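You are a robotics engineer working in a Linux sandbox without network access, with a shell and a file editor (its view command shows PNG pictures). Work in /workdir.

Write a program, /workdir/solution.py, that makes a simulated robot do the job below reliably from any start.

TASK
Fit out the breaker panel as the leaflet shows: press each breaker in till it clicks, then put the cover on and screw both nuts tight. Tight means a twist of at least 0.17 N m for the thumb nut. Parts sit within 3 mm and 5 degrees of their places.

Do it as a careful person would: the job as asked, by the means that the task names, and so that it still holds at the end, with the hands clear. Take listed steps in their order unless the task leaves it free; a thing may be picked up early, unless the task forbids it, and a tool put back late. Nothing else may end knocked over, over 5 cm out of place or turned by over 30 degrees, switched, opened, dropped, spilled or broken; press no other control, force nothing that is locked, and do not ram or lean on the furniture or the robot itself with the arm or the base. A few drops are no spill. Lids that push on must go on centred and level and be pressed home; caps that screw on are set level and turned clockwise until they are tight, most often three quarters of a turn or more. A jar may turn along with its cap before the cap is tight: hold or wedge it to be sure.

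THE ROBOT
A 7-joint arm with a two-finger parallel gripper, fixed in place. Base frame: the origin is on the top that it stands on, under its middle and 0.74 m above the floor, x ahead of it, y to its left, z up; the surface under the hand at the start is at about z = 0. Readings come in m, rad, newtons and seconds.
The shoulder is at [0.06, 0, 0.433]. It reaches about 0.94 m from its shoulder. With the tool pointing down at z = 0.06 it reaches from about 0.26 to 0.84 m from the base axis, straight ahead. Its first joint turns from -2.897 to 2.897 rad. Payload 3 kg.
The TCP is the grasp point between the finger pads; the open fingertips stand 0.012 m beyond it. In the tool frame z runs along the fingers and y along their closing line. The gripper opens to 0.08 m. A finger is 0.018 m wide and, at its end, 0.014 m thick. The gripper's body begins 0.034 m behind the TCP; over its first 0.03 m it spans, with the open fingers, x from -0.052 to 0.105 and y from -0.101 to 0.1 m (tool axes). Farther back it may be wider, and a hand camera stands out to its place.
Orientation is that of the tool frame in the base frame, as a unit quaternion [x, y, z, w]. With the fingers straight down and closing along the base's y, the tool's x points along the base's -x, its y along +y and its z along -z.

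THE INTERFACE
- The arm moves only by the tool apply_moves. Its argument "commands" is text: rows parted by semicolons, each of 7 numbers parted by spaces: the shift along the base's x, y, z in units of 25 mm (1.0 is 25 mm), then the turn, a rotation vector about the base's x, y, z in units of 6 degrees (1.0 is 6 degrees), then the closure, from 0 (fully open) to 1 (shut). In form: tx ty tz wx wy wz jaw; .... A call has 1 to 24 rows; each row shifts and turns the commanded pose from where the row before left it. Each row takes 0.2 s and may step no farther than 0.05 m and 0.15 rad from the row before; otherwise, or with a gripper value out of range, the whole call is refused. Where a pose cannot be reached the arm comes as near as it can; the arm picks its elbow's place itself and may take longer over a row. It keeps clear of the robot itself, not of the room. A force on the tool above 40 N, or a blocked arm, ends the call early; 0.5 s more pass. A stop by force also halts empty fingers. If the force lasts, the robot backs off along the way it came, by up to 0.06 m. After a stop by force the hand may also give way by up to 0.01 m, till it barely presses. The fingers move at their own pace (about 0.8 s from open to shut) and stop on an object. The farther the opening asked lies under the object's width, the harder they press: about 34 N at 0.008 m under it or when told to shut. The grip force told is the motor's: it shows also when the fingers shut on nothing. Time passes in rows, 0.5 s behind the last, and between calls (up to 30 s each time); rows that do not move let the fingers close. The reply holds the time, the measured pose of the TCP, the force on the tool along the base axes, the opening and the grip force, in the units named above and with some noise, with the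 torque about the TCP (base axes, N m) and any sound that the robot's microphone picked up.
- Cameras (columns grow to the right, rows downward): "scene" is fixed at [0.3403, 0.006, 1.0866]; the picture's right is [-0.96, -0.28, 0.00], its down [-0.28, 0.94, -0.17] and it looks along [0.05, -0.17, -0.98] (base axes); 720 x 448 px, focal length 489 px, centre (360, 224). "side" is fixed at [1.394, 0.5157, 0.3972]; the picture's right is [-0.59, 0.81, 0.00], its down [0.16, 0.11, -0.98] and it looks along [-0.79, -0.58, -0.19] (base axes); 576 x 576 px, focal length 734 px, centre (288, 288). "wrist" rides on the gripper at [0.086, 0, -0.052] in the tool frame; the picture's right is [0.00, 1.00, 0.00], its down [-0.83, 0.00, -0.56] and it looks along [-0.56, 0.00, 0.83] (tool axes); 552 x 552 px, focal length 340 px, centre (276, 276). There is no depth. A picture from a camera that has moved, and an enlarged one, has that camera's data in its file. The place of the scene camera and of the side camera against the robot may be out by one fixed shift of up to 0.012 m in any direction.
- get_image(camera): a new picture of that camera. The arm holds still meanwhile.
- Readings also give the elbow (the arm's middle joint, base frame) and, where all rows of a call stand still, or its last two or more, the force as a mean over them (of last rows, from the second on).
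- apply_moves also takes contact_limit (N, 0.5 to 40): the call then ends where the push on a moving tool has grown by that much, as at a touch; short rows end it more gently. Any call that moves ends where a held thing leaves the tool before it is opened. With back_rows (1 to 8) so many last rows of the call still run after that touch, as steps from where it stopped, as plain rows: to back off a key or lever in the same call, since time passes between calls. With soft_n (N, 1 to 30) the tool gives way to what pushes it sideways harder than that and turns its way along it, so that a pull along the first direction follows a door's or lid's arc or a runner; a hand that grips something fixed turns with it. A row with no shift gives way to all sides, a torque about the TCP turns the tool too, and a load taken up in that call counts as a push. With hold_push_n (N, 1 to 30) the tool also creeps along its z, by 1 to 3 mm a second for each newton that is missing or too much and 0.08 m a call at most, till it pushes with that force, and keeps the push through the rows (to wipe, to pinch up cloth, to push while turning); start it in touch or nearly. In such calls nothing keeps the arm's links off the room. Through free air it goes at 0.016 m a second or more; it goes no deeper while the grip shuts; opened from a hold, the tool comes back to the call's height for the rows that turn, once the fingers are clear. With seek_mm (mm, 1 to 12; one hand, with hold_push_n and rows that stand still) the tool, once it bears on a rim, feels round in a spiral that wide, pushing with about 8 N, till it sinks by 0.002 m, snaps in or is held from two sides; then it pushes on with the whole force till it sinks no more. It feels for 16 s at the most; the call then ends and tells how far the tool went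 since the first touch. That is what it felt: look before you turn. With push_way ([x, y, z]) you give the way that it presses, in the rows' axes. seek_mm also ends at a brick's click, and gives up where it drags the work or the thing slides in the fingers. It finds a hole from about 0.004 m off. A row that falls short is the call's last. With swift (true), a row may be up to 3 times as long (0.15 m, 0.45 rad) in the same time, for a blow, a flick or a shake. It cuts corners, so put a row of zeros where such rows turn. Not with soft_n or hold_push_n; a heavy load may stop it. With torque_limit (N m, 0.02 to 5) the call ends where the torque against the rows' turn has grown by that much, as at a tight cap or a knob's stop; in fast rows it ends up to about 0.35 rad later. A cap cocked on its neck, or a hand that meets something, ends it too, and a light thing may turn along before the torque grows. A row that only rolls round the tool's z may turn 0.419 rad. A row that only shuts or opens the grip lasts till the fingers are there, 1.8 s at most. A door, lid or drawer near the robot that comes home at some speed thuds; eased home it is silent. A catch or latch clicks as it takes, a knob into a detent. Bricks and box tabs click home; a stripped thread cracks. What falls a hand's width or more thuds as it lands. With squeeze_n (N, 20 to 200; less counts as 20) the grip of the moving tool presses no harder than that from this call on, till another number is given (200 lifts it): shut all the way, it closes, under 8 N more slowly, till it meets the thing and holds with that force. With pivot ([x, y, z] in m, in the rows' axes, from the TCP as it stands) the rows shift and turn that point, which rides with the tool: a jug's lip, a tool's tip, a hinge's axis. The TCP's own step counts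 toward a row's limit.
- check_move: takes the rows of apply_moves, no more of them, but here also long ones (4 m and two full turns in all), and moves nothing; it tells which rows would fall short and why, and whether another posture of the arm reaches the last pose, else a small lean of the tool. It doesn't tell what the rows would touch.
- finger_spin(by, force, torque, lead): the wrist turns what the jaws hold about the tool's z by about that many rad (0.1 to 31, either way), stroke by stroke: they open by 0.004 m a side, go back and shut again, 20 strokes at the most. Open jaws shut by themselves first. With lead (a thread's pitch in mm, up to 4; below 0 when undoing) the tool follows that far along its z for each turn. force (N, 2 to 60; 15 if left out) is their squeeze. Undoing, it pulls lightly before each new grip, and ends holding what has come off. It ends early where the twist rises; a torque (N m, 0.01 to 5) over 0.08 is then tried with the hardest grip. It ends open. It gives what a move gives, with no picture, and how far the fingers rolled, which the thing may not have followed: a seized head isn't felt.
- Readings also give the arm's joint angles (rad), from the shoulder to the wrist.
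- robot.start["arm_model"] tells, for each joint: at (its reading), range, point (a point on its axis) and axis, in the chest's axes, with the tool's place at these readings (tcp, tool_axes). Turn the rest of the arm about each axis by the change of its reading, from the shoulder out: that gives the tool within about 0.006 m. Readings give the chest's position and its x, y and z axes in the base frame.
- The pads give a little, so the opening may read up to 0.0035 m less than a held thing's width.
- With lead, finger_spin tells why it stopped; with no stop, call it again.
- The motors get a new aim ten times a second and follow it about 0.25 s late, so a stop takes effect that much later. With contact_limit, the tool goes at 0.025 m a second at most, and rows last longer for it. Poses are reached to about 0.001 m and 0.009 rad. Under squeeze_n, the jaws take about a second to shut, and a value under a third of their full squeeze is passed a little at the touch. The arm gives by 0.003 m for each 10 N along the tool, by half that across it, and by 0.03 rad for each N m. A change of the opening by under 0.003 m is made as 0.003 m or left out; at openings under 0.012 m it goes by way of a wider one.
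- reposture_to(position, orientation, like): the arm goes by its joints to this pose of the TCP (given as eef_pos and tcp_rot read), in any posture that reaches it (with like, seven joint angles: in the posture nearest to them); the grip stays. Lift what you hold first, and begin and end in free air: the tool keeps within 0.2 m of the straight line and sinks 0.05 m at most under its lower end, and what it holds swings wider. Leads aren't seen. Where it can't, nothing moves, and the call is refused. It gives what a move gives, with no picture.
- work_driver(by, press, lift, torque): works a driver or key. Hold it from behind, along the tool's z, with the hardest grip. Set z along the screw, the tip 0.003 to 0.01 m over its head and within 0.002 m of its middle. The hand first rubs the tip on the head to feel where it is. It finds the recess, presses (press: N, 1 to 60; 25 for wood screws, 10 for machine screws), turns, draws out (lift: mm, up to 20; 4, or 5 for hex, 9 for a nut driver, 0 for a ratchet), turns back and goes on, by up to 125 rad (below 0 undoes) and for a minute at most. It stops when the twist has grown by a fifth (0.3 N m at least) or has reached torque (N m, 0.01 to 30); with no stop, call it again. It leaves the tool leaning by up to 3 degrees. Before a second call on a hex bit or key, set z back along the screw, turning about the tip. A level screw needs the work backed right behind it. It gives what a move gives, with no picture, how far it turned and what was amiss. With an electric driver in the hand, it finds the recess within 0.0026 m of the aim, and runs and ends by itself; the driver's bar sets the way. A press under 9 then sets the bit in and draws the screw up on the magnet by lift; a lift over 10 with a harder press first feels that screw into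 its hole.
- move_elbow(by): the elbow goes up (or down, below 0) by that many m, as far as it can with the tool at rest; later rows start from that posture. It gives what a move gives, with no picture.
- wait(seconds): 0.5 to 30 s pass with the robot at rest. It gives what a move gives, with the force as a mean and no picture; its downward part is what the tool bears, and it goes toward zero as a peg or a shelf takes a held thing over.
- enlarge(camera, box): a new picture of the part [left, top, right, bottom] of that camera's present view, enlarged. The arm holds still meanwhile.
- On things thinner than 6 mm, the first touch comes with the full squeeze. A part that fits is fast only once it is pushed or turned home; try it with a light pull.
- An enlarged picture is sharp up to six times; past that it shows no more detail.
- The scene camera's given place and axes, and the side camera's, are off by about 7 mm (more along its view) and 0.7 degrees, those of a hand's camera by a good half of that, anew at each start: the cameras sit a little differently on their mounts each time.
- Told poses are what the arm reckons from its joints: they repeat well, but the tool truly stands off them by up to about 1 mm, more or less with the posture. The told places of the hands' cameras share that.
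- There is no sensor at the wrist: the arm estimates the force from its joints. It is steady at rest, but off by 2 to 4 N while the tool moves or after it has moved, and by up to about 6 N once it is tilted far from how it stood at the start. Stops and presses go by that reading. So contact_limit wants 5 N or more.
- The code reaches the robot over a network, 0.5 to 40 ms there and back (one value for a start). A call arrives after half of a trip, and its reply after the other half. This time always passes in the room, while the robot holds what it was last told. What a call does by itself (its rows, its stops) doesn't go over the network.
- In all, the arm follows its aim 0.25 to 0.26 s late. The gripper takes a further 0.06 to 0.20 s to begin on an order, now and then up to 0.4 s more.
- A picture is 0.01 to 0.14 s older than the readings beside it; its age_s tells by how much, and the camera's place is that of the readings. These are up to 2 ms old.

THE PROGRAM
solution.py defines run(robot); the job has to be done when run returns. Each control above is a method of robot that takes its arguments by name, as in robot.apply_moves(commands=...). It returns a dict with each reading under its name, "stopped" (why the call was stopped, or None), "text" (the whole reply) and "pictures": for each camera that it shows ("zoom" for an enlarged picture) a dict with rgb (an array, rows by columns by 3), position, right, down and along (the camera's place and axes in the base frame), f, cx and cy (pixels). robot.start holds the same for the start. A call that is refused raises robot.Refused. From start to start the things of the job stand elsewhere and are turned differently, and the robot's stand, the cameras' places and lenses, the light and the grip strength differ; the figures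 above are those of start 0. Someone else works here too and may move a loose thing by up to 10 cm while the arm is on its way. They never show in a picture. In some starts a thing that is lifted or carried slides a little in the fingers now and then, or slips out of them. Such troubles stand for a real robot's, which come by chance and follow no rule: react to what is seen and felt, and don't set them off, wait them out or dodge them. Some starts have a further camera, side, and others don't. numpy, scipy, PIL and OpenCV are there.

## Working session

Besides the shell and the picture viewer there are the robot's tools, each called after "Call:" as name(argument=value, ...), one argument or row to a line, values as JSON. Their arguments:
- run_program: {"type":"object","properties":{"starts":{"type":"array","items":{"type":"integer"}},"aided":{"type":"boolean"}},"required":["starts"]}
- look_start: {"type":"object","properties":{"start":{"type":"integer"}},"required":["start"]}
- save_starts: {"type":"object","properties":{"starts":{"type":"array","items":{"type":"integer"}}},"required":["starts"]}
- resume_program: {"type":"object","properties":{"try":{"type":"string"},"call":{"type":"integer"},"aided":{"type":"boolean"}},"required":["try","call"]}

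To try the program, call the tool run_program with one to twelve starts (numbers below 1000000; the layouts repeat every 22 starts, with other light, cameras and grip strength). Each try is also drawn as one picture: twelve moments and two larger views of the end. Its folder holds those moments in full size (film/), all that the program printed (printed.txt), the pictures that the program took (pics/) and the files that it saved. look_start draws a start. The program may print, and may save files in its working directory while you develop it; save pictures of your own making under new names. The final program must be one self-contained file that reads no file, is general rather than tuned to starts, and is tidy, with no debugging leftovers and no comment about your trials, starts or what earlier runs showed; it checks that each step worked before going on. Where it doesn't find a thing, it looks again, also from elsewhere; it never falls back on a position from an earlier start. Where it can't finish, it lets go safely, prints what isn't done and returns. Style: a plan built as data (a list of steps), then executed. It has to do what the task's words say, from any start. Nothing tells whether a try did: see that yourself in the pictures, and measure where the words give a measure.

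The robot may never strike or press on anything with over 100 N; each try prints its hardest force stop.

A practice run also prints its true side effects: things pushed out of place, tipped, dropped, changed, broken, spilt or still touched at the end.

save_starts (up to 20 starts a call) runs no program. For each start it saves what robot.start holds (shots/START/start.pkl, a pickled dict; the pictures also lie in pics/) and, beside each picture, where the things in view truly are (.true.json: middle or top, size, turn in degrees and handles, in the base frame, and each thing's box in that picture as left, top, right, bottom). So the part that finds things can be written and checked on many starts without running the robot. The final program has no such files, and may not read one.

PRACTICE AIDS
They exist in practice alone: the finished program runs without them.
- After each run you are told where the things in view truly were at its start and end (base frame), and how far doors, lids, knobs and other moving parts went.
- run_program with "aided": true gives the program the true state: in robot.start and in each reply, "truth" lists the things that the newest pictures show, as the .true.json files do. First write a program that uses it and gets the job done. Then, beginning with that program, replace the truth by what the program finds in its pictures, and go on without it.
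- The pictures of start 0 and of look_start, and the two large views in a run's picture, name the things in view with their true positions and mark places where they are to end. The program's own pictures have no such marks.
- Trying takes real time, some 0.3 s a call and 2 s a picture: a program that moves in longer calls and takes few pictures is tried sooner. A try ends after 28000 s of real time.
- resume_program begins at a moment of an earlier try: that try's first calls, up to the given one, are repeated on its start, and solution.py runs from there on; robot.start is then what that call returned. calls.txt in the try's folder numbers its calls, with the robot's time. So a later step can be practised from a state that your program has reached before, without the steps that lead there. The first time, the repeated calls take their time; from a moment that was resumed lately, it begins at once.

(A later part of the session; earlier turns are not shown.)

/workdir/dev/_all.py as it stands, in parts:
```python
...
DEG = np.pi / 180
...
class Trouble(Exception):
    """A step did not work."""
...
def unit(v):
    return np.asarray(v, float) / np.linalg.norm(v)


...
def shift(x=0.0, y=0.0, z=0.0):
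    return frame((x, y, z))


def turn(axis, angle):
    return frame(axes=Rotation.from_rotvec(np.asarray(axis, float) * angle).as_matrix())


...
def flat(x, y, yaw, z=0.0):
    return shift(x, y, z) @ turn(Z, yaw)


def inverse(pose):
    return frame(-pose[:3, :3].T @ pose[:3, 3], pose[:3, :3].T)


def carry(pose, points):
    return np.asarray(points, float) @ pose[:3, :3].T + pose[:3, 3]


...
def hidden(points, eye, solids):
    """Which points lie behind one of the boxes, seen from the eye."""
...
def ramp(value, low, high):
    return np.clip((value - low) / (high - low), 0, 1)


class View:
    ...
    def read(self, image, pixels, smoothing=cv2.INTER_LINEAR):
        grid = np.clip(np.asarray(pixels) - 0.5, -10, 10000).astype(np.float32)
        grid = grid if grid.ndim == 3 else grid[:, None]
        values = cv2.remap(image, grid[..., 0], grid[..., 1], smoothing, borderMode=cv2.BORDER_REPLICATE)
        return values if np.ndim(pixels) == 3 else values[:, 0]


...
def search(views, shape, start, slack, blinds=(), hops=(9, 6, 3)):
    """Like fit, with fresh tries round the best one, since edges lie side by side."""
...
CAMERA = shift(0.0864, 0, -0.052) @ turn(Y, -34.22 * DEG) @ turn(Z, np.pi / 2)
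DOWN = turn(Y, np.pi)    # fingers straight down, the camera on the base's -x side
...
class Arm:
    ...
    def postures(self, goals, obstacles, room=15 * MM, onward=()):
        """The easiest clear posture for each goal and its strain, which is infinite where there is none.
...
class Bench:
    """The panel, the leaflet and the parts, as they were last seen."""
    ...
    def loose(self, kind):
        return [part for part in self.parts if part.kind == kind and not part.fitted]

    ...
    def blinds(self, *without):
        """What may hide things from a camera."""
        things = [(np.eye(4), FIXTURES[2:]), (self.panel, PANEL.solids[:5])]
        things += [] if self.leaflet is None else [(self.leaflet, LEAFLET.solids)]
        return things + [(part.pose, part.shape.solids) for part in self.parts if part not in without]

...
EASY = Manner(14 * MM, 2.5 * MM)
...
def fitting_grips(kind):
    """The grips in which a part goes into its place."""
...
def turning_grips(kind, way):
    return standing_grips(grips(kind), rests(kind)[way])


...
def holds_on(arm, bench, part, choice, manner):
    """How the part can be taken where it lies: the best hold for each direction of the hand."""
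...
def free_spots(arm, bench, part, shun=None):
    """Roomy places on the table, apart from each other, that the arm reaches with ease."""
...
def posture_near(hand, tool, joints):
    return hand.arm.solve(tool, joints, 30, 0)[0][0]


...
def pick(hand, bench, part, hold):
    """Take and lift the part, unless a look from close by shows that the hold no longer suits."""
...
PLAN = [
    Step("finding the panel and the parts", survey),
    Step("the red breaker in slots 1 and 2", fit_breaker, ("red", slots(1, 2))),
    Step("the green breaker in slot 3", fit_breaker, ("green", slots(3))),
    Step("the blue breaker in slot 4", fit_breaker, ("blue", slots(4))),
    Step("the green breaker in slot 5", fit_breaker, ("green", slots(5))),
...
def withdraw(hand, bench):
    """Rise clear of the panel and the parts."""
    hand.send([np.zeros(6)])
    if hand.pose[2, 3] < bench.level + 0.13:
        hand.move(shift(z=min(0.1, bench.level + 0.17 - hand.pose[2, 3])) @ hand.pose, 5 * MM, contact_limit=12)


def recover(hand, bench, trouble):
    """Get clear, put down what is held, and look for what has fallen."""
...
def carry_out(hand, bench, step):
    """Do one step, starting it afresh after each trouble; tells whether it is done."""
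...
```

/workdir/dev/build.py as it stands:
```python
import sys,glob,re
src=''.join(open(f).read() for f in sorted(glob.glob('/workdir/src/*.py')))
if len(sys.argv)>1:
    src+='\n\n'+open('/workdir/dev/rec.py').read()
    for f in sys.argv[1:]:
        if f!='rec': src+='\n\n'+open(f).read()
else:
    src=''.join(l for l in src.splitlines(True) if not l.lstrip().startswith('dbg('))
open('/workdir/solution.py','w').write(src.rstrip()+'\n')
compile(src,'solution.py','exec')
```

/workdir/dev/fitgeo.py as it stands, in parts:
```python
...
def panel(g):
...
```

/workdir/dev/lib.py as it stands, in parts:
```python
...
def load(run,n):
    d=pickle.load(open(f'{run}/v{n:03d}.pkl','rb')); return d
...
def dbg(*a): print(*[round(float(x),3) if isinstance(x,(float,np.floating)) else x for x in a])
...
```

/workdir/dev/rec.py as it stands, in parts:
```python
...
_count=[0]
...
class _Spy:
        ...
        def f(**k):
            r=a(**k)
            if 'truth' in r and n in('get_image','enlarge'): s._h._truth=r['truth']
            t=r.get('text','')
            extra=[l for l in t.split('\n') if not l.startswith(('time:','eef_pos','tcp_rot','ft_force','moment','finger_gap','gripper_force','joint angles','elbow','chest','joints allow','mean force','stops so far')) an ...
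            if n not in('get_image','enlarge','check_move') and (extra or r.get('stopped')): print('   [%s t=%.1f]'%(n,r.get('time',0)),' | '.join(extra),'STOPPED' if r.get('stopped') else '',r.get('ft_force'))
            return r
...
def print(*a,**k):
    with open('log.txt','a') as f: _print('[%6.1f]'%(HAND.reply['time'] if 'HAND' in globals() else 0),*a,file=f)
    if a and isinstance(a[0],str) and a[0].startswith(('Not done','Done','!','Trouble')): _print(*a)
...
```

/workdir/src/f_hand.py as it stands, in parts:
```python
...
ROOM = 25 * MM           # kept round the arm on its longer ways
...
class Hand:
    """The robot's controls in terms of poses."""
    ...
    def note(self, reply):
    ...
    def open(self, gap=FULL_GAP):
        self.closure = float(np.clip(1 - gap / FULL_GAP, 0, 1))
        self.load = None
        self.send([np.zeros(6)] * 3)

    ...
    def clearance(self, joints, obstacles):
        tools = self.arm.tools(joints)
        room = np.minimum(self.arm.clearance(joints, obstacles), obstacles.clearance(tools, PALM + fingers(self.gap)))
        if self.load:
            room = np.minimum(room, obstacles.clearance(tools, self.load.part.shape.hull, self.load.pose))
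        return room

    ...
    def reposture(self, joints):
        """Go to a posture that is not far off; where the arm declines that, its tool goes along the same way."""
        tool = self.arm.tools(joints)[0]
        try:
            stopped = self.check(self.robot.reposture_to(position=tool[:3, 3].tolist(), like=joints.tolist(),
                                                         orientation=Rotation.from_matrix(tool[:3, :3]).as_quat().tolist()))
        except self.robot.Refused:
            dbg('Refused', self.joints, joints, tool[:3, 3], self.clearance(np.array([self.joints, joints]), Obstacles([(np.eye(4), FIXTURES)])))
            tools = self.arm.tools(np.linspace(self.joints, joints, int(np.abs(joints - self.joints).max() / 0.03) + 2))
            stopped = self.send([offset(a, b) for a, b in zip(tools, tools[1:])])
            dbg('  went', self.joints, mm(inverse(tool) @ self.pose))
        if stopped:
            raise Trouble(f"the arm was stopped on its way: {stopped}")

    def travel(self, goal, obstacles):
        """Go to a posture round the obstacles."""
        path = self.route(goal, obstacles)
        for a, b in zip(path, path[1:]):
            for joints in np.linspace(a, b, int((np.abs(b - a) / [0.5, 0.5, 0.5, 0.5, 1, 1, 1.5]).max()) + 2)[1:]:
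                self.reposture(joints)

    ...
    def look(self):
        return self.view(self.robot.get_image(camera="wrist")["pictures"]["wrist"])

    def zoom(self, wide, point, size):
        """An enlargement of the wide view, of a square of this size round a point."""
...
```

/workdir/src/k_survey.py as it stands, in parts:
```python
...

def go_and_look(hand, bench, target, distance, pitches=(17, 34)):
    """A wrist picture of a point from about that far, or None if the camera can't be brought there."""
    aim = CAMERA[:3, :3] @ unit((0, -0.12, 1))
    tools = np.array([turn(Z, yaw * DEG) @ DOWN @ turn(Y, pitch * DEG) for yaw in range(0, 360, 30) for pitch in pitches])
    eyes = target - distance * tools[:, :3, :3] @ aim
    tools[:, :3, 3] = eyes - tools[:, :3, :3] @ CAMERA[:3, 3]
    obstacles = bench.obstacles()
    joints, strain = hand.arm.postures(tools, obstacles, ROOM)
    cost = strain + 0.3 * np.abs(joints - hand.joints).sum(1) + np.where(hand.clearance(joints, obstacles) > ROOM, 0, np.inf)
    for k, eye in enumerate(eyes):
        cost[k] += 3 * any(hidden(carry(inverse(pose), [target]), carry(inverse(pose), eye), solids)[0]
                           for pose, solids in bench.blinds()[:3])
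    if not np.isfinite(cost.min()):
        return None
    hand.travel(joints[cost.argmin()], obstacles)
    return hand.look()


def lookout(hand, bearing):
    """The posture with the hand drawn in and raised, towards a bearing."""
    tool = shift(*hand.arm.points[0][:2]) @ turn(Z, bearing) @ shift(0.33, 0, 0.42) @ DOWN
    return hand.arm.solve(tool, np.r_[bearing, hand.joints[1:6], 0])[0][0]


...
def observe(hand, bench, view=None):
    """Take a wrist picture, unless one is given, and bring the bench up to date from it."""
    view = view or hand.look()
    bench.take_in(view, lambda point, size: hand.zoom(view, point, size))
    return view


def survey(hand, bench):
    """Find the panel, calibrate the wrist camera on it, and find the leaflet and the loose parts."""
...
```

View /workdir/runs/025_start11/film.png

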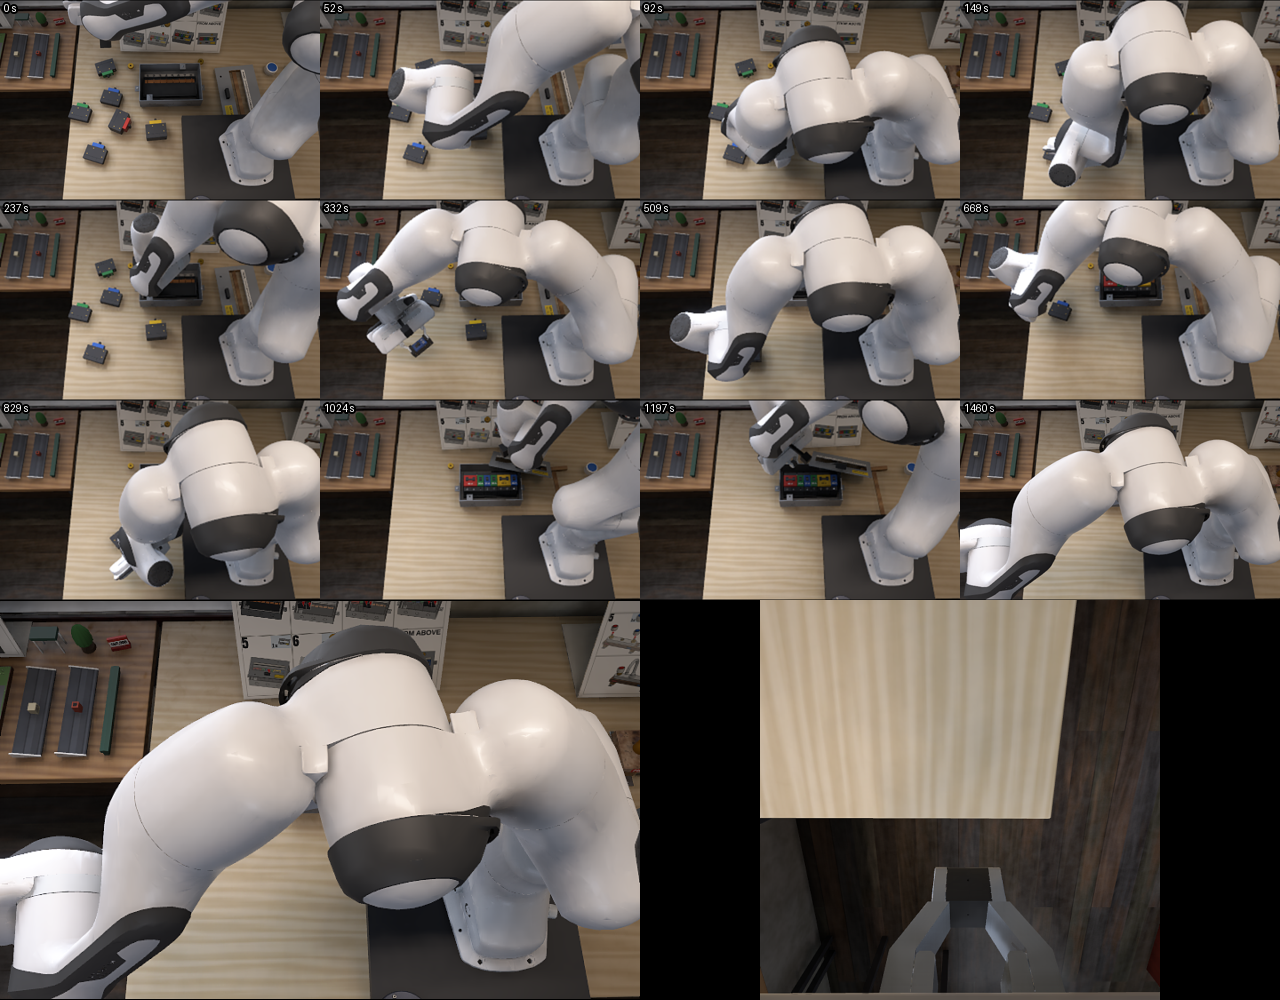

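```bash
cd /workdir; cp -r src dev/src_v025; python3 - <<'E'
import re
p='src/k_survey.py'; s=open(p).read()
old=s[s.index('def go_and_look'):s.index('def lookout')]
new='''def go_and_look(hand, bench, target, distance, pitches=(17, 34), unlike=()):
    """A wrist picture of a point from about that far and from another side than some earlier views, or None."""
    aim = CAMERA[:3, :3] @ unit((0, -0.12, 1))
    tools = np.array([turn(Z, yaw * DEG) @ DOWN @ turn(Y, pitch * DEG) for yaw in range(0, 360, 30) for pitch in pitches])
    ways = tools[:, :3, :3] @ aim
    eyes = target - distance * ways
    tools[:, :3, 3] = eyes - tools[:, :3, :3] @ CAMERA[:3, 3]
    obstacles = bench.obstacles()
    joints, strain = hand.arm.postures(tools, obstacles, ROOM)
    cost = strain + 0.3 * np.abs(joints - hand.joints).sum(1) + np.where(hand.clearance(joints, obstacles) > ROOM, 0, np.inf)
    for view in unlike:
        cost += 12 * ramp(-np.linalg.norm(ways - unit(target - view.eye), axis=1), -0.6, 0)
    for k, eye in enumerate(eyes):
        cost[k] += 6 * any(hidden(carry(inverse(pose), [target]), carry(inverse(pose), eye), solids)[0]
                           for pose, solids in bench.blinds()[:3])
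    if not np.isfinite(cost.min()):
        return None
    hand.travel(joints[cost.argmin()], obstacles)
    return hand.look()


def look_round(hand, bench, target, distance, count=3):
    """Wrist pictures of a point from several sides."""
    views = []
    for _ in range(count):
        view = go_and_look(hand, bench, target, distance, (5, 17, 34), views)
        views += [view] if view else []
    return views


'''
open(p,'w').write(s.replace(old,new))
p='src/f_hand.py'; s=open(p).read()
s=s.replace("except self.robot.Refused:\n            dbg('Refused', self.joints,","except self.robot.Refused as refusal:\n            dbg('Refused', refusal, self.joints,")
open(p,'w').write(s)
E
python3 - <<'E'
exec(open('/workdir/dev/lib.py').read())
aim = CAMERA[:3, :3] @ unit((0, -0.12, 1))
for p in (0,5,17,34): print(p,np.degrees(np.arccos(-((DOWN@turn(Y,p*DEG))[:3,:3]@aim)[2])))
E
cat > dev/e8.py <<'E'
rng=np.random.default_rng()
def true_of(hand,name,near_to):
    T=[t for t in (hand._truth or []) if name in t['name'] and 'rest' not in t['name']]
    return min(T,key=lambda t:np.linalg.norm(np.array(t['centre'])[:2]-near_to[:2]),default=None)
def take_any(hand,bench,part):
    for _ in range(3):
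        choice=fitting_grips(part.kind)
        H=holds_on(hand.arm,bench,part,choice,EASY) or holds_on(hand.arm,bench,part,turning_grips(part.kind,0),EASY)
        if not H: return False
        if pick(hand,bench,part,H[0]): return True
def fling(hand,bench,xy,bottom,upright=True):
    part=hand.load.part; obstacles=bench.obstacles(part)
    P=[bench.panel@flat(xy[0],xy[1],y,bottom)@inverse(hand.load.pose) for y in rng.uniform(0,6.3,8)] if part.kind!='cover' else [bench.panel@flat(xy[0],xy[1],rng.uniform(-1,1),bottom)@inverse(hand.load.pose) for _ in range(4)]
    J,S=hand.arm.postures(P,obstacles); k=np.argmin(S+.3*np.abs(J-hand.joints).sum(1))
    if not np.isfinite(S[k]): raise Trouble('unreachable')
    a=rng.uniform(0,6.3); v=np.r_[np.cos(a),np.sin(a),0]*rng.uniform(.3,1.4)
    hand.travel(posture_near(hand,shift(*-v*.025*2)@P[k],J[k]),obstacles)
    w=hand.load.taken.grip.width; c=max(0,1-(w+.012)/.08)
    rows=[f'{v[0]:.3f} {v[1]:.3f} 0 0 0 0 {cl:.3f}' for cl in (1,c,c,c)]+[f'0 0 0.5 0 0 0 {c:.3f}']*3
    part.pose=P[k]@hand.load.pose; hand.load=None; hand.closure=c
    hand.note(hand.robot.apply_moves(commands='; '.join(rows))); hand.note(hand.robot.wait(seconds=3))
    bench.parts.remove(part); withdraw(hand,bench)
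    name={'nut':'thumb nut'}.get(part.kind,part.kind); at=part.middle*[1,1,0]+[0,0,.03]
    go_and_look(hand,bench,at,.33); t=true_of(hand,name,at); first=_count[0]
    if t: at=np.array(t['centre'])+rng.normal(0,.01,3)
    V=look_round(hand,bench,at,.3 if part.kind=='cover' else .22)
    if t and part.kind=='nut':
        go=hand.zoom(V[-1],np.array(t['centre']),.06)
    dbg('SAMPLE',part.kind,first,_count[0],'speed',np.linalg.norm(v)*.125,'bottom',bottom,'from',part.middle,t)
    return t,V
def run(robot):
    hand,bench=Hand(robot),Bench(); survey(hand,bench)
    for k in range(8):
        try:
            N=bench.loose('nut')
            if not N: break
            N.sort(key=lambda p:rng.random())
            if not take_any(hand,bench,N[0]): continue
            spots=free_spots(hand.arm,bench,N[0]); xy=carry(inverse(bench.panel),spots[0][0][:3,3])
            t,V=fling(hand,bench,xy,rng.uniform(.05,.14))
            if t and t['tilt']<5:
                for v in V: observe(hand,bench,v) if v is V[-1] else None
        except Trouble as e:
            print('Trouble',e)
            with suppress(Trouble): recover(hand,bench,e)
    carry_out(hand,bench,PLAN[1])
    for kind,xy in (('green',(rng.uniform(-.04,.02),rng.uniform(-.07,.07))),('yellow',(rng.uniform(.05,.11),rng.uniform(-.07,.07))),('blue',(rng.uniform(-.13,-.07),rng.uniform(-.08,.08))),('cover',(rng.uniform(.05,.18),rng.uniform(-.08,.05)))):
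        try:
            for part in bench.loose(kind):
                if take_any(hand,bench,part):
                    fling(hand,bench,xy,.125); break
        except Trouble as e:
            print('Trouble',e)
            with suppress(Trouble): recover(hand,bench,e)
E
python3 dev/build.py dev/e8.py
```

```text
0 27.377226587369083
5 22.377226587369055
17 10.377226587369059
34 6.622773412630936
```

Call:
run_program(
  starts=[0,3,9,10,14,17],
  aided=true,
)

```text
start 0: the program ran to its end; ended at 543 s after 345 calls; force stops 0; side effects: load cover is still touched; picture: runs/026_start0/film.png
truly, at the start (base frame, m): panel cover middle [0.116, -0.302, 0.03], turned 111.0 degrees; red double breaker middle [0.435, -0.098, 0.025], turned 114.0 degrees; green breaker middle [0.465, -0.404, 0.037], turned -79.0 degrees; blue breaker middle [0.68, -0.471, 0.012], turned 77.0 degrees; green breaker middle [0.687, -0.188, 0.012], turned 42.0 degrees; yellow double breaker middle [0.567, -0.052, 0.025], turned 170.0 degrees; blue breaker middle [0.32, -0.094, 0.012], turned -50.0 degrees; thumb nut middle [0.583, -0.321, 0.007], turned 131.0 degrees; thumb nut middle [0.593, -0.146, 0.007], turned 66.0 degrees; cover rest middle [0.116, -0.302, 0.009], turned -159.0 degrees; blue knob middle [-0.065, -0.365, 0.019], turned 0.0 degrees; blue cartridge middle [-0.065, -0.275, 0.027], turned -110.0 degrees; panel leaflet middle [0.382, -0.565, 0.133], turned 179.0 degrees; red knob middle [-0.15, -0.365, 0.019], turned 0.0 degrees; red cartridge middle [-0.14, -0.275, 0.027], turned -160.0 degrees; bonnet nut middle [-0.065, -0.19, 0.006], turned 0.0 degrees
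truly, at the end (base frame, m): panel cover middle [0.201, -0.249, 0.096], turned 151.0 degrees; red double breaker middle [0.59, -0.33, 0.045], turned 119.0 degrees; green breaker middle [0.396, -0.306, 0.037], turned -90.0 degrees; blue breaker middle [0.68, -0.471, 0.012], turned 77.0 degrees; green breaker middle [0.687, -0.188, 0.012], turned 42.0 degrees; yellow double breaker middle [0.322, -0.296, 0.054], turned -8.0 degrees; blue breaker middle [0.32, -0.094, 0.012], turned -50.0 degrees; thumb nut middle [0.635, -0.302, 0.007], turned -73.0 degrees; thumb nut middle [0.619, -0.342, 0.009], turned 31.0 degrees; cover rest middle [0.116, -0.302, 0.009], turned -159.0 degrees; panel leaflet middle [0.382, -0.565, 0.133], turned 179.0 degrees; blue cartridge middle [-0.065, -0.275, 0.027], turned -110.0 degrees; bonnet nut middle [-0.065, -0.19, 0.006], turned 0.0 degrees; blue knob middle [-0.065, -0.365, 0.019], turned 0.0 degrees
Trouble with the red breaker in slots 1 and 2: something is in the way of setting the red part down.
Trouble with the red breaker in slots 1 and 2: something is in the way of setting the red part down.
Trouble with the red breaker in slots 1 and 2: something is in the way of setting the red part down.
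Trouble with the red breaker in slots 1 and 2: something is in the way of setting the red part down.
Trouble with the red breaker in slots 1 and 2: something is in the way of setting the red part down.
Trouble with the red breaker in slots 1 and 2: something is in the way of setting the red part down.
Trouble with the red breaker in slots 1 and 2: something is in the way of setting the red part down.
Trouble with the red breaker in slots 1 and 2: something is in the way of setting the red part down.

start 3: the program ran to its end; ended at 585 s after 378 calls; force stops 0; side effects: none; picture: runs/026_start3/film.png
truly, at the start (base frame, m): panel cover middle [0.049, -0.298, 0.03], turned 113.0 degrees; red double breaker middle [0.617, -0.34, 0.025], turned -9.0 degrees; green breaker middle [0.392, -0.018, 0.012], turned 20.0 degrees; blue breaker middle [0.616, -0.19, 0.012], turned -173.0 degrees; green breaker middle [0.442, -0.131, 0.012], turned 87.0 degrees; yellow double breaker middle [0.239, -0.096, 0.025], turned -64.0 degrees; blue breaker middle [0.491, -0.283, 0.012], turned 43.0 degrees; thumb nut middle [0.564, -0.045, 0.007], turned 28.0 degrees; thumb nut middle [0.507, -0.381, 0.007], turned -104.0 degrees
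truly, at the end (base frame, m): panel cover middle [0.125, -0.279, 0.059], turned 171.0 degrees; red double breaker middle [0.376, -0.295, 0.051], turned 180.0 degrees; green breaker middle [0.392, -0.018, 0.012], turned 20.0 degrees; blue breaker middle [0.344, -0.414, 0.012], turned 63.0 degrees; green breaker middle [0.268, -0.306, 0.037], turned -90.0 degrees; yellow double breaker middle [0.239, -0.096, 0.025], turned -64.0 degrees; blue breaker middle [0.491, -0.283, 0.012], turned 50.0 degrees; thumb nut middle [0.557, -0.049, 0.007], turned 74.0 degrees; thumb nut middle [0.618, -0.249, 0.013], turned -123.0 degrees; cover rest middle [0.042, -0.289, 0.009], turned -154.0 degrees; panel leaflet middle [0.311, -0.56, 0.133], turned 179.0 degrees; blue cartridge middle [-0.115, -0.275, 0.027], turned -110.0 degrees; blue knob middle [-0.115, -0.365, 0.019], turned 0.0 degrees; bonnet nut middle [-0.115, -0.19, 0.006], turned 0.0 degrees; red cartridge middle [-0.19, -0.275, 0.027], turned -160.0 degrees; red knob middle [-0.2, -0.365, 0.019], turned 0.0 degrees

start 9: the program ran to its end; ended at 635 s after 398 calls; force stops 0; side effects: none; picture: runs/026_start9/film.png
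truly, at the start (base frame, m): panel cover middle [0.238, 0.244, 0.03], turned 175.0 degrees; red double breaker middle [0.442, 0.666, 0.025], turned 135.0 degrees; green breaker middle [0.401, 0.51, 0.037], turned 156.0 degrees; blue breaker middle [0.151, 0.422, 0.012], turned -38.0 degrees; green breaker middle [0.149, 0.761, 0.012], turned 102.0 degrees; yellow double breaker middle [0.087, 0.536, 0.025], turned -42.0 degrees; blue breaker middle [0.245, 0.643, 0.012], turned 67.0 degrees; thumb nut middle [0.332, 0.654, 0.007], turned 48.0 degrees; thumb nut middle [0.065, 0.381, 0.007], turned 109.0 degrees; panel leaflet middle [0.552, 0.372, 0.133], turned -87.0 degrees; cover rest middle [0.238, 0.244, 0.009], turned -95.0 degrees
truly, at the end (base frame, m): panel cover middle [0.29, 0.27, 0.055], turned -161.0 degrees; red double breaker middle [0.295, 0.526, 0.051], turned -90.0 degrees; green breaker middle [0.26, 0.447, 0.034], turned -180.0 degrees; blue breaker middle [0.151, 0.422, 0.012], turned -38.0 degrees; green breaker middle [0.149, 0.761, 0.012], turned 102.0 degrees; yellow double breaker middle [0.328, 0.437, 0.057], turned -26.0 degrees; blue breaker middle [0.245, 0.643, 0.012], turned 67.0 degrees; thumb nut middle [0.185, 0.597, 0.007], turned 42.0 degrees; thumb nut middle [0.067, 0.366, 0.007], turned -38.0 degrees; cover rest middle [0.238, 0.244, 0.009], turned -94.0 degrees; panel leaflet middle [0.552, 0.372, 0.133], turned -87.0 degrees; blue cartridge middle [0.275, 0.035, 0.027], turned -20.0 degrees; blue knob middle [0.365, 0.035, 0.019], turned 90.0 degrees; bonnet nut middle [0.19, 0.035, 0.006], turned 90.0 degrees; red cartridge middle [0.275, -0.04, 0.027], turned -70.0 degrees; bonnet nut middle [0.19, -0.04, 0.006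], turned 90.0 degrees

start 10: the program ran to its end; ended at 590 s after 375 calls; force stops 0; side effects: none; picture: runs/026_start10/film.png
truly, at the start (base frame, m): panel cover middle [0.299, -0.055, 0.03], turned 132.0 degrees; red double breaker middle [0.69, 0.399, 0.025], turned 161.0 degrees; green breaker middle [0.484, 0.401, 0.012], turned -175.0 degrees; blue breaker middle [0.777, 0.271, 0.012], turned -166.0 degrees; green breaker middle [0.6, 0.457, 0.012], turned 147.0 degrees; yellow double breaker middle [0.343, 0.154, 0.025], turned 98.0 degrees; blue breaker middle [0.705, 0.194, 0.012], turned -108.0 degrees; thumb nut middle [0.54, 0.329, 0.007], turned 119.0 degrees; thumb nut middle [0.507, -0.073, 0.007], turned -104.0 degrees
truly, at the end (base frame, m): panel cover middle [0.366, 0.087, 0.064], turned 169.0 degrees; red double breaker middle [0.581, 0.163, 0.051], turned -135.0 degrees; green breaker middle [0.482, 0.062, 0.036], turned -60.0 degrees; blue breaker middle [0.544, 0.17, 0.096], turned 101.0 degrees; green breaker middle [0.6, 0.457, 0.012], turned 147.0 degrees; yellow double breaker middle [0.491, 0.143, 0.066], turned 135.0 degrees; blue breaker middle [0.705, 0.194, 0.012], turned -108.0 degrees; thumb nut middle [0.586, 0.312, 0.007], turned 128.0 degrees; thumb nut middle [0.39, 0.289, 0.007], turned -72.0 degrees; cover rest middle [0.289, -0.052, 0.009], turned -133.0 degrees; bonnet nut middle [0.159, -0.11, 0.006], turned 45.0 degrees; blue cartridge middle [0.219, -0.17, 0.027], turned -65.0 degrees; panel leaflet middle [0.719, -0.052, 0.133], turned -134.0 degrees
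Trouble the fingers did not close on the nut part

start 14: the program ran to its end; ended at 579 s after 374 calls; force stops 0; side effects: faucet cold knob was pushed out of place; picture: runs/026_start14/film.png
truly, at the start (base frame, m): panel cover middle [0.076, -0.274, 0.03], turned 92.0 degrees; red double breaker middle [0.648, -0.15, 0.025], turned 130.0 degrees; green breaker middle [0.59, -0.296, 0.012], turned 62.0 degrees; blue breaker middle [0.482, -0.224, 0.037], turned -179.0 degrees; green breaker middle [0.676, -0.297, 0.012], turned -149.0 degrees; yellow double breaker middle [0.275, -0.117, 0.025], turned -92.0 degrees; blue breaker middle [0.627, -0.43, 0.012], turned 26.0 degrees; thumb nut middle [0.507, -0.347, 0.007], turned -109.0 degrees; thumb nut middle [0.366, -0.429, 0.007], turned -51.0 degrees; panel leaflet middle [0.312, -0.567, 0.133], turned -179.0 degrees; cover rest middle [0.076, -0.274, 0.009], turned -178.0 degrees; blue knob middle [-0.065, -0.365, 0.019], turned 0.0 degrees; blue cartridge middle [-0.065, -0.275, 0.027], turned -110.0 degrees
truly, at the end (base frame, m): panel cover middle [0.087, -0.333, 0.023], turned -117.0 degrees; red double breaker middle [0.426, -0.295, 0.051], turned -180.0 degrees; green breaker middle [0.324, -0.301, 0.036], turned -80.0 degrees; blue breaker middle [0.33, -0.433, 0.012], turned 137.0 degrees; green breaker middle [0.676, -0.297, 0.012], turned -149.0 degrees; yellow double breaker middle [0.275, -0.117, 0.025], turned -92.0 degrees; blue breaker middle [0.627, -0.43, 0.012], turned 26.0 degrees; thumb nut middle [0.511, -0.147, 0.007], turned -121.0 degrees; thumb nut middle [0.372, -0.116, 0.007], turned 156.0 degrees; cover rest middle [0.002, -0.309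, 0.009], turned 151.0 degrees; blue cartridge middle [-0.065, -0.275, 0.027], turned -110.0 degrees; bonnet nut middle [-0.065, -0.19, 0.006], turned 0.0 degrees; blue knob middle [-0.107, -0.353, 0.019], turned -50.0 degrees; red cartridge middle [-0.14, -0.275, 0.027], turned -160.0 degrees; red knob middle [-0.152, -0.365, 0.019], turned 1.0 degrees; bonnet nut middle [-0.14, -0.19, 0.006], turned 0.0 degrees

start 17: the program ran to its end; ended at 498 s after 299 calls; force stops 0; side effects: none; picture: runs/026_start17/film.png
truly, at the start (base frame, m): panel cover middle [0.329, 0.046, 0.03], turned 122.0 degrees; red double breaker middle [0.78, 0.199, 0.025], turned 178.0 degrees; green breaker middle [0.69, 0.469, 0.012], turned 14.0 degrees; blue breaker middle [0.508, 0.469, 0.012], turned -88.0 degrees; green breaker middle [0.59, 0.396, 0.012], turned 62.0 degrees; yellow double breaker middle [0.752, 0.378, 0.025], turned -156.0 degrees; blue breaker middle [0.589, 0.583, 0.012], turned 161.0 degrees; thumb nut middle [0.49, 0.305, 0.007], turned -155.0 degrees; thumb nut middle [0.405, 0.212, 0.007], turned 93.0 degrees
truly, at the end (base frame, m): panel cover middle [0.396, 0.043, 0.068], turned -114.0 degrees; red double breaker middle [0.581, 0.234, 0.051], turned -135.0 degrees; green breaker middle [0.69, 0.469, 0.012], turned 14.0 degrees; blue breaker middle [0.821, 0.251, 0.012], turned -137.0 degrees; green breaker middle [0.59, 0.396, 0.012], turned 62.0 degrees; yellow double breaker middle [0.464, 0.034, 0.037], turned 42.0 degrees; blue breaker middle [0.589, 0.583, 0.012], turned 161.0 degrees; thumb nut middle [0.49, 0.305, 0.007], turned -155.0 degrees; thumb nut middle [0.405, 0.212, 0.007], turned 93.0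 degrees; cover rest middle [0.329, 0.046, 0.009], turned -148.0 degrees; blue cartridge middle [0.219, -0.099, 0.027], turned -65.0 degrees; panel leaflet middle [0.625, -0.076, 0.133], turned -140.0 degrees; blue knob middle [0.283, -0.163, 0.019], turned 45.0 degrees; bonnet nut middle [0.159, -0.039, 0.006], turned 45.0 degrees; red cartridge middle [0.166, -0.152, 0.027], turned -115.0 degrees; bonnet nut middle [0.106, -0.092, 0.006], turned 45.0 degrees
```

```bash
cd /workdir; python3 - <<'E'
import re,glob
for r in sorted(glob.glob('runs/026_*/log.txt')):
    print(r)
    for l in open(r):
        m=re.search(r"SAMPLE (\w+) (\d+) (\d+) speed (\S+) bottom (\S+) from \[([^\]]*)\] (.*)",l)
        if m:
            t=eval(m[7]); f=[float(x) for x in m[6].split()]
            print('  ',m[1],m[2],m[3],'v',m[4],'h',m[5],t and (t['centre'],'tilt',t['tilt'],'gone',round(((t['centre'][0]-f[0])**2+(t['centre'][1]-f[1])**2)**.5,3)))
E
grep -h Refused runs/026*/log.txt | cut -c1-330 | head -5; grep -n -B8 -A3 "in the way" runs/026_start0/log.txt | head -30 | cut -c1-200
```

```text
runs/026_start0/log.txt
   nut 22 26 v 0.057 h 0.099 ([0.605, -0.34, 0.007], 'tilt', 0, 'gone', 0.0)
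   nut 30 34 v 0.094 h 0.069 ([0.603, -0.336, 0.007], 'tilt', 0, 'gone', 0.005)
   nut 38 42 v 0.136 h 0.092 ([0.569, -0.219, 0.007], 'tilt', 0, 'gone', 0.009)
   nut 46 50 v 0.089 h 0.072 ([0.615, -0.339, 0.007], 'tilt', 0, 'gone', 0.01)
   nut 54 57 v 0.105 h 0.079 None
   nut 60 63 v 0.105 h 0.094 None
   green 80 83 v 0.104 h 0.125 ([0.349, -0.312, 0.038], 'tilt', 81, 'gone', 0.041)
   yellow 88 91 v 0.074 h 0.125 ([0.322, -0.298, 0.054], 'tilt', 116, 'gone', 0.071)
   cover 94 97 v 0.076 h 0.125 ([0.201, -0.249, 0.096], 'tilt', 9, 'gone', 0.011)
runs/026_start10/log.txt
   nut 22 26 v 0.126 h 0.133 ([0.386, 0.291, 0.007], 'tilt', 0, 'gone', 0.003)
   nut 30 34 v 0.144 h 0.096 ([0.469, 0.262, 0.007], 'tilt', 0, 'gone', 0.009)
   nut 38 42 v 0.137 h 0.088 ([0.362, 0.298, 0.007], 'tilt', 0, 'gone', 0.009)
   nut 53 57 v 0.156 h 0.103 ([0.582, 0.313, 0.007], 'tilt', 0, 'gone', 0.013)
   nut 61 65 v 0.113 h 0.062 ([0.586, 0.312, 0.007], 'tilt', 0, 'gone', 0.011)
   nut 69 73 v 0.075 h 0.054 ([0.39, 0.289, 0.007], 'tilt', 0, 'gone', 0.002)
   green 87 90 v 0.101 h 0.125 ([0.473, 0.064, 0.037], 'tilt', 92, 'gone', 0.103)
   yellow 93 96 v 0.091 h 0.125 ([0.498, 0.146, 0.067], 'tilt', 20, 'gone', 0.076)
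   blue 99 102 v 0.165 h 0.125 ([0.543, 0.171, 0.099], 'tilt', 80, 'gone', 0.029)
   cover 106 109 v 0.068 h 0.125 ([0.366, 0.087, 0.064], 'tilt', 25, 'gone', 0.062)
runs/026_start14/log.txt
   nut 23 27 v 0.1 h 0.128 ([0.419, -0.096, 0.007], 'tilt', 0, 'gone', 0.007)
   nut 31 35 v 0.071 h 0.096 ([0.427, -0.099, 0.007], 'tilt', 0, 'gone', 0.003)
   nut 39 43 v 0.065 h 0.093 ([0.425, -0.095, 0.007], 'tilt', 0, 'gone', 0.005)
   nut 47 51 v 0.099 h 0.093 ([0.419, -0.102, 0.007], 'tilt', 0, 'gone', 0.006)
   nut 56 60 v 0.04 h 0.12 ([0.425, -0.101, 0.007], 'tilt', 0, 'gone', 0.001)
   nut 64 68 v 0.124 h 0.051 ([0.511, -0.147, 0.007], 'tilt', 0, 'gone', 0.025)
   nut 72 76 v 0.092 h 0.078 ([0.413, -0.114, 0.007], 'tilt', 0, 'gone', 0.003)
   nut 80 84 v 0.086 h 0.059 ([0.372, -0.116, 0.007], 'tilt', 180, 'gone', 0.038)
   green 96 99 v 0.08 h 0.125 ([0.333, -0.326, 0.055], 'tilt', 79, 'gone', 0.041)
   blue 102 105 v 0.067 h 0.125 ([0.33, -0.433, 0.012], 'tilt', 90, 'gone', 0.141)
   cover 108 111 v 0.1 h 0.125 ([0.087, -0.333, 0.023], 'tilt', 5, 'gone', 0.178)
runs/026_start17/log.txt
   yellow 78 81 v 0.169 h 0.125 ([0.448, 0.028, 0.042], 'tilt', 51, 'gone', 0.062)
   blue 84 87 v 0.148 h 0.125 ([0.821, 0.251, 0.012], 'tilt', 90, 'gone', 0.23)
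   cover 91 94 v 0.072 h 0.125 ([0.396, 0.043, 0.068], 'tilt', 24, 'gone', 0.033)
runs/026_start3/log.txt
   nut 21 25 v 0.067 h 0.105 ([0.553, -0.057, 0.007], 'tilt', 0, 'gone', 0.003)
   nut 29 33 v 0.171 h 0.11 ([0.567, -0.054, 0.007], 'tilt', 0, 'gone', 0.012)
   nut 37 41 v 0.106 h 0.054 ([0.508, -0.187, 0.007], 'tilt', 0, 'gone', 0.018)
   nut 45 49 v 0.061 h 0.095 ([0.538, -0.134, 0.007], 'tilt', 0, 'gone', 0.005)
   nut 54 58 v 0.127 h 0.065 ([0.621, -0.244, 0.012], 'tilt', 90, 'gone', 0.098)
   nut 61 65 v 0.086 h 0.092 ([0.549, -0.06, 0.007], 'tilt', 0, 'gone', 0.008)
   nut 69 73 v 0.092 h 0.072 ([0.555, -0.057, 0.007], 'tilt', 0, 'gone', 0.002)
   nut 78 82 v 0.126 h 0.126 ([0.557, -0.049, 0.007], 'tilt', 0, 'gone', 0.006)
   green 98 101 v 0.076 h 0.125 ([0.268, -0.306, 0.037], 'tilt', 85, 'gone', 0.061)
   blue 104 107 v 0.107 h 0.125 ([0.344, -0.414, 0.012], 'tilt', 90, 'gone', 0.088)
   cover 110 113 v 0.175 h 0.125 ([0.125, -0.279, 0.059], 'tilt', 21, 'gone', 0.033)
runs/026_start9/log.txt
   nut 21 25 v 0.126 h 0.12 ([0.076, 0.361, 0.007], 'tilt', 0, 'gone', 0.006)
   nut 29 33 v 0.165 h 0.083 ([0.057, 0.376, 0.007], 'tilt', 0, 'gone', 0.021)
   nut 37 41 v 0.051 h 0.074 ([0.068, 0.366, 0.007], 'tilt', 0, 'gone', 0.006)
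   nut 45 49 v 0.056 h 0.057 ([0.161, 0.602, 0.007], 'tilt', 0, 'gone', 0.002)
   nut 53 57 v 0.161 h 0.117 ([0.065, 0.361, 0.007], 'tilt', 0, 'gone', 0.005)
   nut 61 65 v 0.155 h 0.074 ([0.185, 0.597, 0.007], 'tilt', 0, 'gone', 0.024)
   nut 69 73 v 0.082 h 0.093 ([0.064, 0.359, 0.007], 'tilt', 0, 'gone', 0.007)
   nut 77 81 v 0.149 h 0.086 ([0.067, 0.366, 0.007], 'tilt', 0, 'gone', 0.007)
   green 98 101 v 0.093 h 0.125 ([0.269, 0.443, 0.033], 'tilt', 84, 'gone', 0.088)
   yellow 104 107 v 0.132 h 0.125 ([0.329, 0.438, 0.058], 'tilt', 110, 'gone', 0.083)
   cover 110 113 v 0.168 h 0.125 ([0.29, 0.27, 0.055], 'tilt', 22, 'gone', 0.052)
[ 547.3] Refused it found no way there; nothing moved [-1.424  0.19  -0.07   2.623 -1.972 -0.117 -1.997] [-1.2471  0.1835 -0.005   2.7453 -1.1142  0.0561 -1.0567] [ 0.2432 -0.3376  0.1708] [0.04 0.04]
37-[ 270.2] grips for seat [np.float64(0.0), np.float64(0.6)] 2
38-[ 270.2] pick red w 0.044 lean 30.125 cost 1.472 play 0.014 roll 0.0 at [ 0.4352 -0.0982  0.0242]
39-[ 282.1]   hover v 66 True 0.701 [ 0.41 -0.52 -0.22 -0.18  0.02 -0.05]
40-[ 290.5]   shut 0.044 33.7 [-1.3  0.9  0.1] [-0.32 -0.52 -1.02  0.22 -0.15  0.18]
41-[ 292.6]   in hand v 67 1.0 180 [-0.23 -0.21  0.79 -0.24  0.23 -0.03] gap 0.044 [-0.5  1.5 -2.1]
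42-[ 299.3]   in hand v 68 1.0 180 [-0.    0.02 -0.   -0.04  0.16 -0.08] gap 0.044 [-1.   0.5  0.8]
43-[ 300.3]    [apply_moves t=303.2] stopped in row 12: the force on the tool changed by as much as was asked; the commanded pose now lies on the row's line, as far along as the tool got STOPPED [-0.6
44-[ 304.4]    [apply_moves t=305.4] stopped in row 3: the force on the tool changed by as much as was asked; the commanded pose now lies on the row's line, as far along as the tool got STOPPED [-0.9,
45:[ 306.5] Trouble with the red breaker in slots 1 and 2: something is in the way of setting the red part down.
46-[ 315.4]   in hand v 69 1.0 180 [ 0.   -0.01 -0.   -0.01  0.01  0.01] gap 0.044 [-0.5 -0.2 -1.1]
47-[ 316.4]    [apply_moves t=319.4] stopped in row 12: the force on the tool changed by as much as was asked; the commanded pose now lies on the row's line, as far along as the tool got STOPPED [-1.3
48-[ 320.5]    [apply_moves t=321.5] stopped in row 2: the force on the tool changed by as much as was asked; the commanded pose now lies on the row's line, as far along as the tool got STOPPED [-1.0,
49:[ 322.6] Trouble with the red breaker in slots 1 and 2: something is in the way of setting the red part down.
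50-[ 331.3]   in hand v 70 1.0 181 [ 0.05  0.02 -0.03  0.03 -0.02  0.02] gap 0.044 [-1.7  0.3  0. ]
51-[ 332.3]    [apply_moves t=335.2] stopped in row 12: the force on the tool changed by as much as was asked; the commanded pose now lies on the row's line, as far along as the tool got STOPPED [-0.2
52-[ 336.3]    [apply_moves t=337.3] stopped in row 2: the force on the tool changed by as much as was asked; the commanded pose now lies on the row's line, as far along as the tool got STOPPED [-3.2,
53:[ 338.4] Trouble with the red breaker in slots 1 and 2: something is in the way of setting the red part down.
54-[ 347.1]   in hand v 71 1.0 181 [ 0.03  0.01 -0.03  0.03  0.01  0.01] gap 0.044 [-0.8  1.1 -1.8]
55-[ 348.1]    [apply_moves t=351.1] stopped in row 12: the force on the tool changed by as much as was asked; the commanded pose now lies on the row's line, as far along as the tool got STOPPED [-0.8
56-[ 352.2]    [apply_moves t=353.3] stopped in row 3: the force on the tool changed by as much as was asked; the commanded pose now lies on the row's line, as far along as the tool got STOPPED [-2.7,
57:[ 354.4] Trouble with the red breaker in slots 1 and 2: something is in the way of setting the red part down.
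58-[ 363.2]   in hand v 72 1.0 181 [ 0.03  0.02 -0.03  0.07  0.    0.04] gap 0.044 [-1.3  0.9  0.2]
59-[ 364.2]    [apply_moves t=367.1] stopped in row 12: the force on the tool changed by as much as was asked; the commanded pose now lies on the row's line, as far along as the tool got STOPPED [-1.0
60-[ 368.3]    [apply_moves t=369.3] stopped in row 3: the force on the tool changed by as much as was asked; the commanded pose now lies on the row's line, as far along as the tool got STOPPED [-2.9,
61:[ 370.4] Trouble with the red breaker in slots 1 and 2: something is in the way of setting the red part down.
62-[ 379.1]   in hand v 73 1.0 181 [-0.04  0.03 -0.02  0.07  0.03  0.04] gap 0.044 [-0.4  0.7  0.1]
63-[ 380.1]    [apply_moves t=383.0] stopped in row 12: the force on the tool changed by as much as was asked; the commanded pose now lies on the row's line, as far along as the tool got STOPPED [-0.2
64-[ 384.1]    [apply_moves t=385.2] stopped in row 3: the force on the tool changed by as much as was asked; the commanded pose now lies on the row's line, as far along as the tool got STOPPED [-2.1,
65:[ 386.3] Trouble with the red breaker in slots 1 and 2: something is in the way of setting the red part down.
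66-[ 395.2]   in hand v 74 1.0 181 [ 0.01  0.   -0.04  0.01  0.07 -0.  ] gap 0.044 [-1.2 -0.8 -1.2]
```

```bash
cd /workdir; python3 - <<'E'
exec(open('dev/lib.py').read())
def im(r,n): return load(f'runs/026_start{r}',n)['picture']['rgb'][...,::-1]
rows=[[im(9,k) for k in (105,106,107)]+[im(14,84)],[im(10,k) for k in (100,101,102)]+[im(3,58)],[im(3,k) for k in (111,112,113)]+[im(3,65)]]
cv2.imwrite('v/a.png',cv2.resize(np.vstack([np.hstack([cv2.resize(x,(552,552)) for x in r]) for r in rows]),None,fx=.68,fy=.68,interpolation=cv2.INTER_AREA))
E
```

```text
(no output)
```

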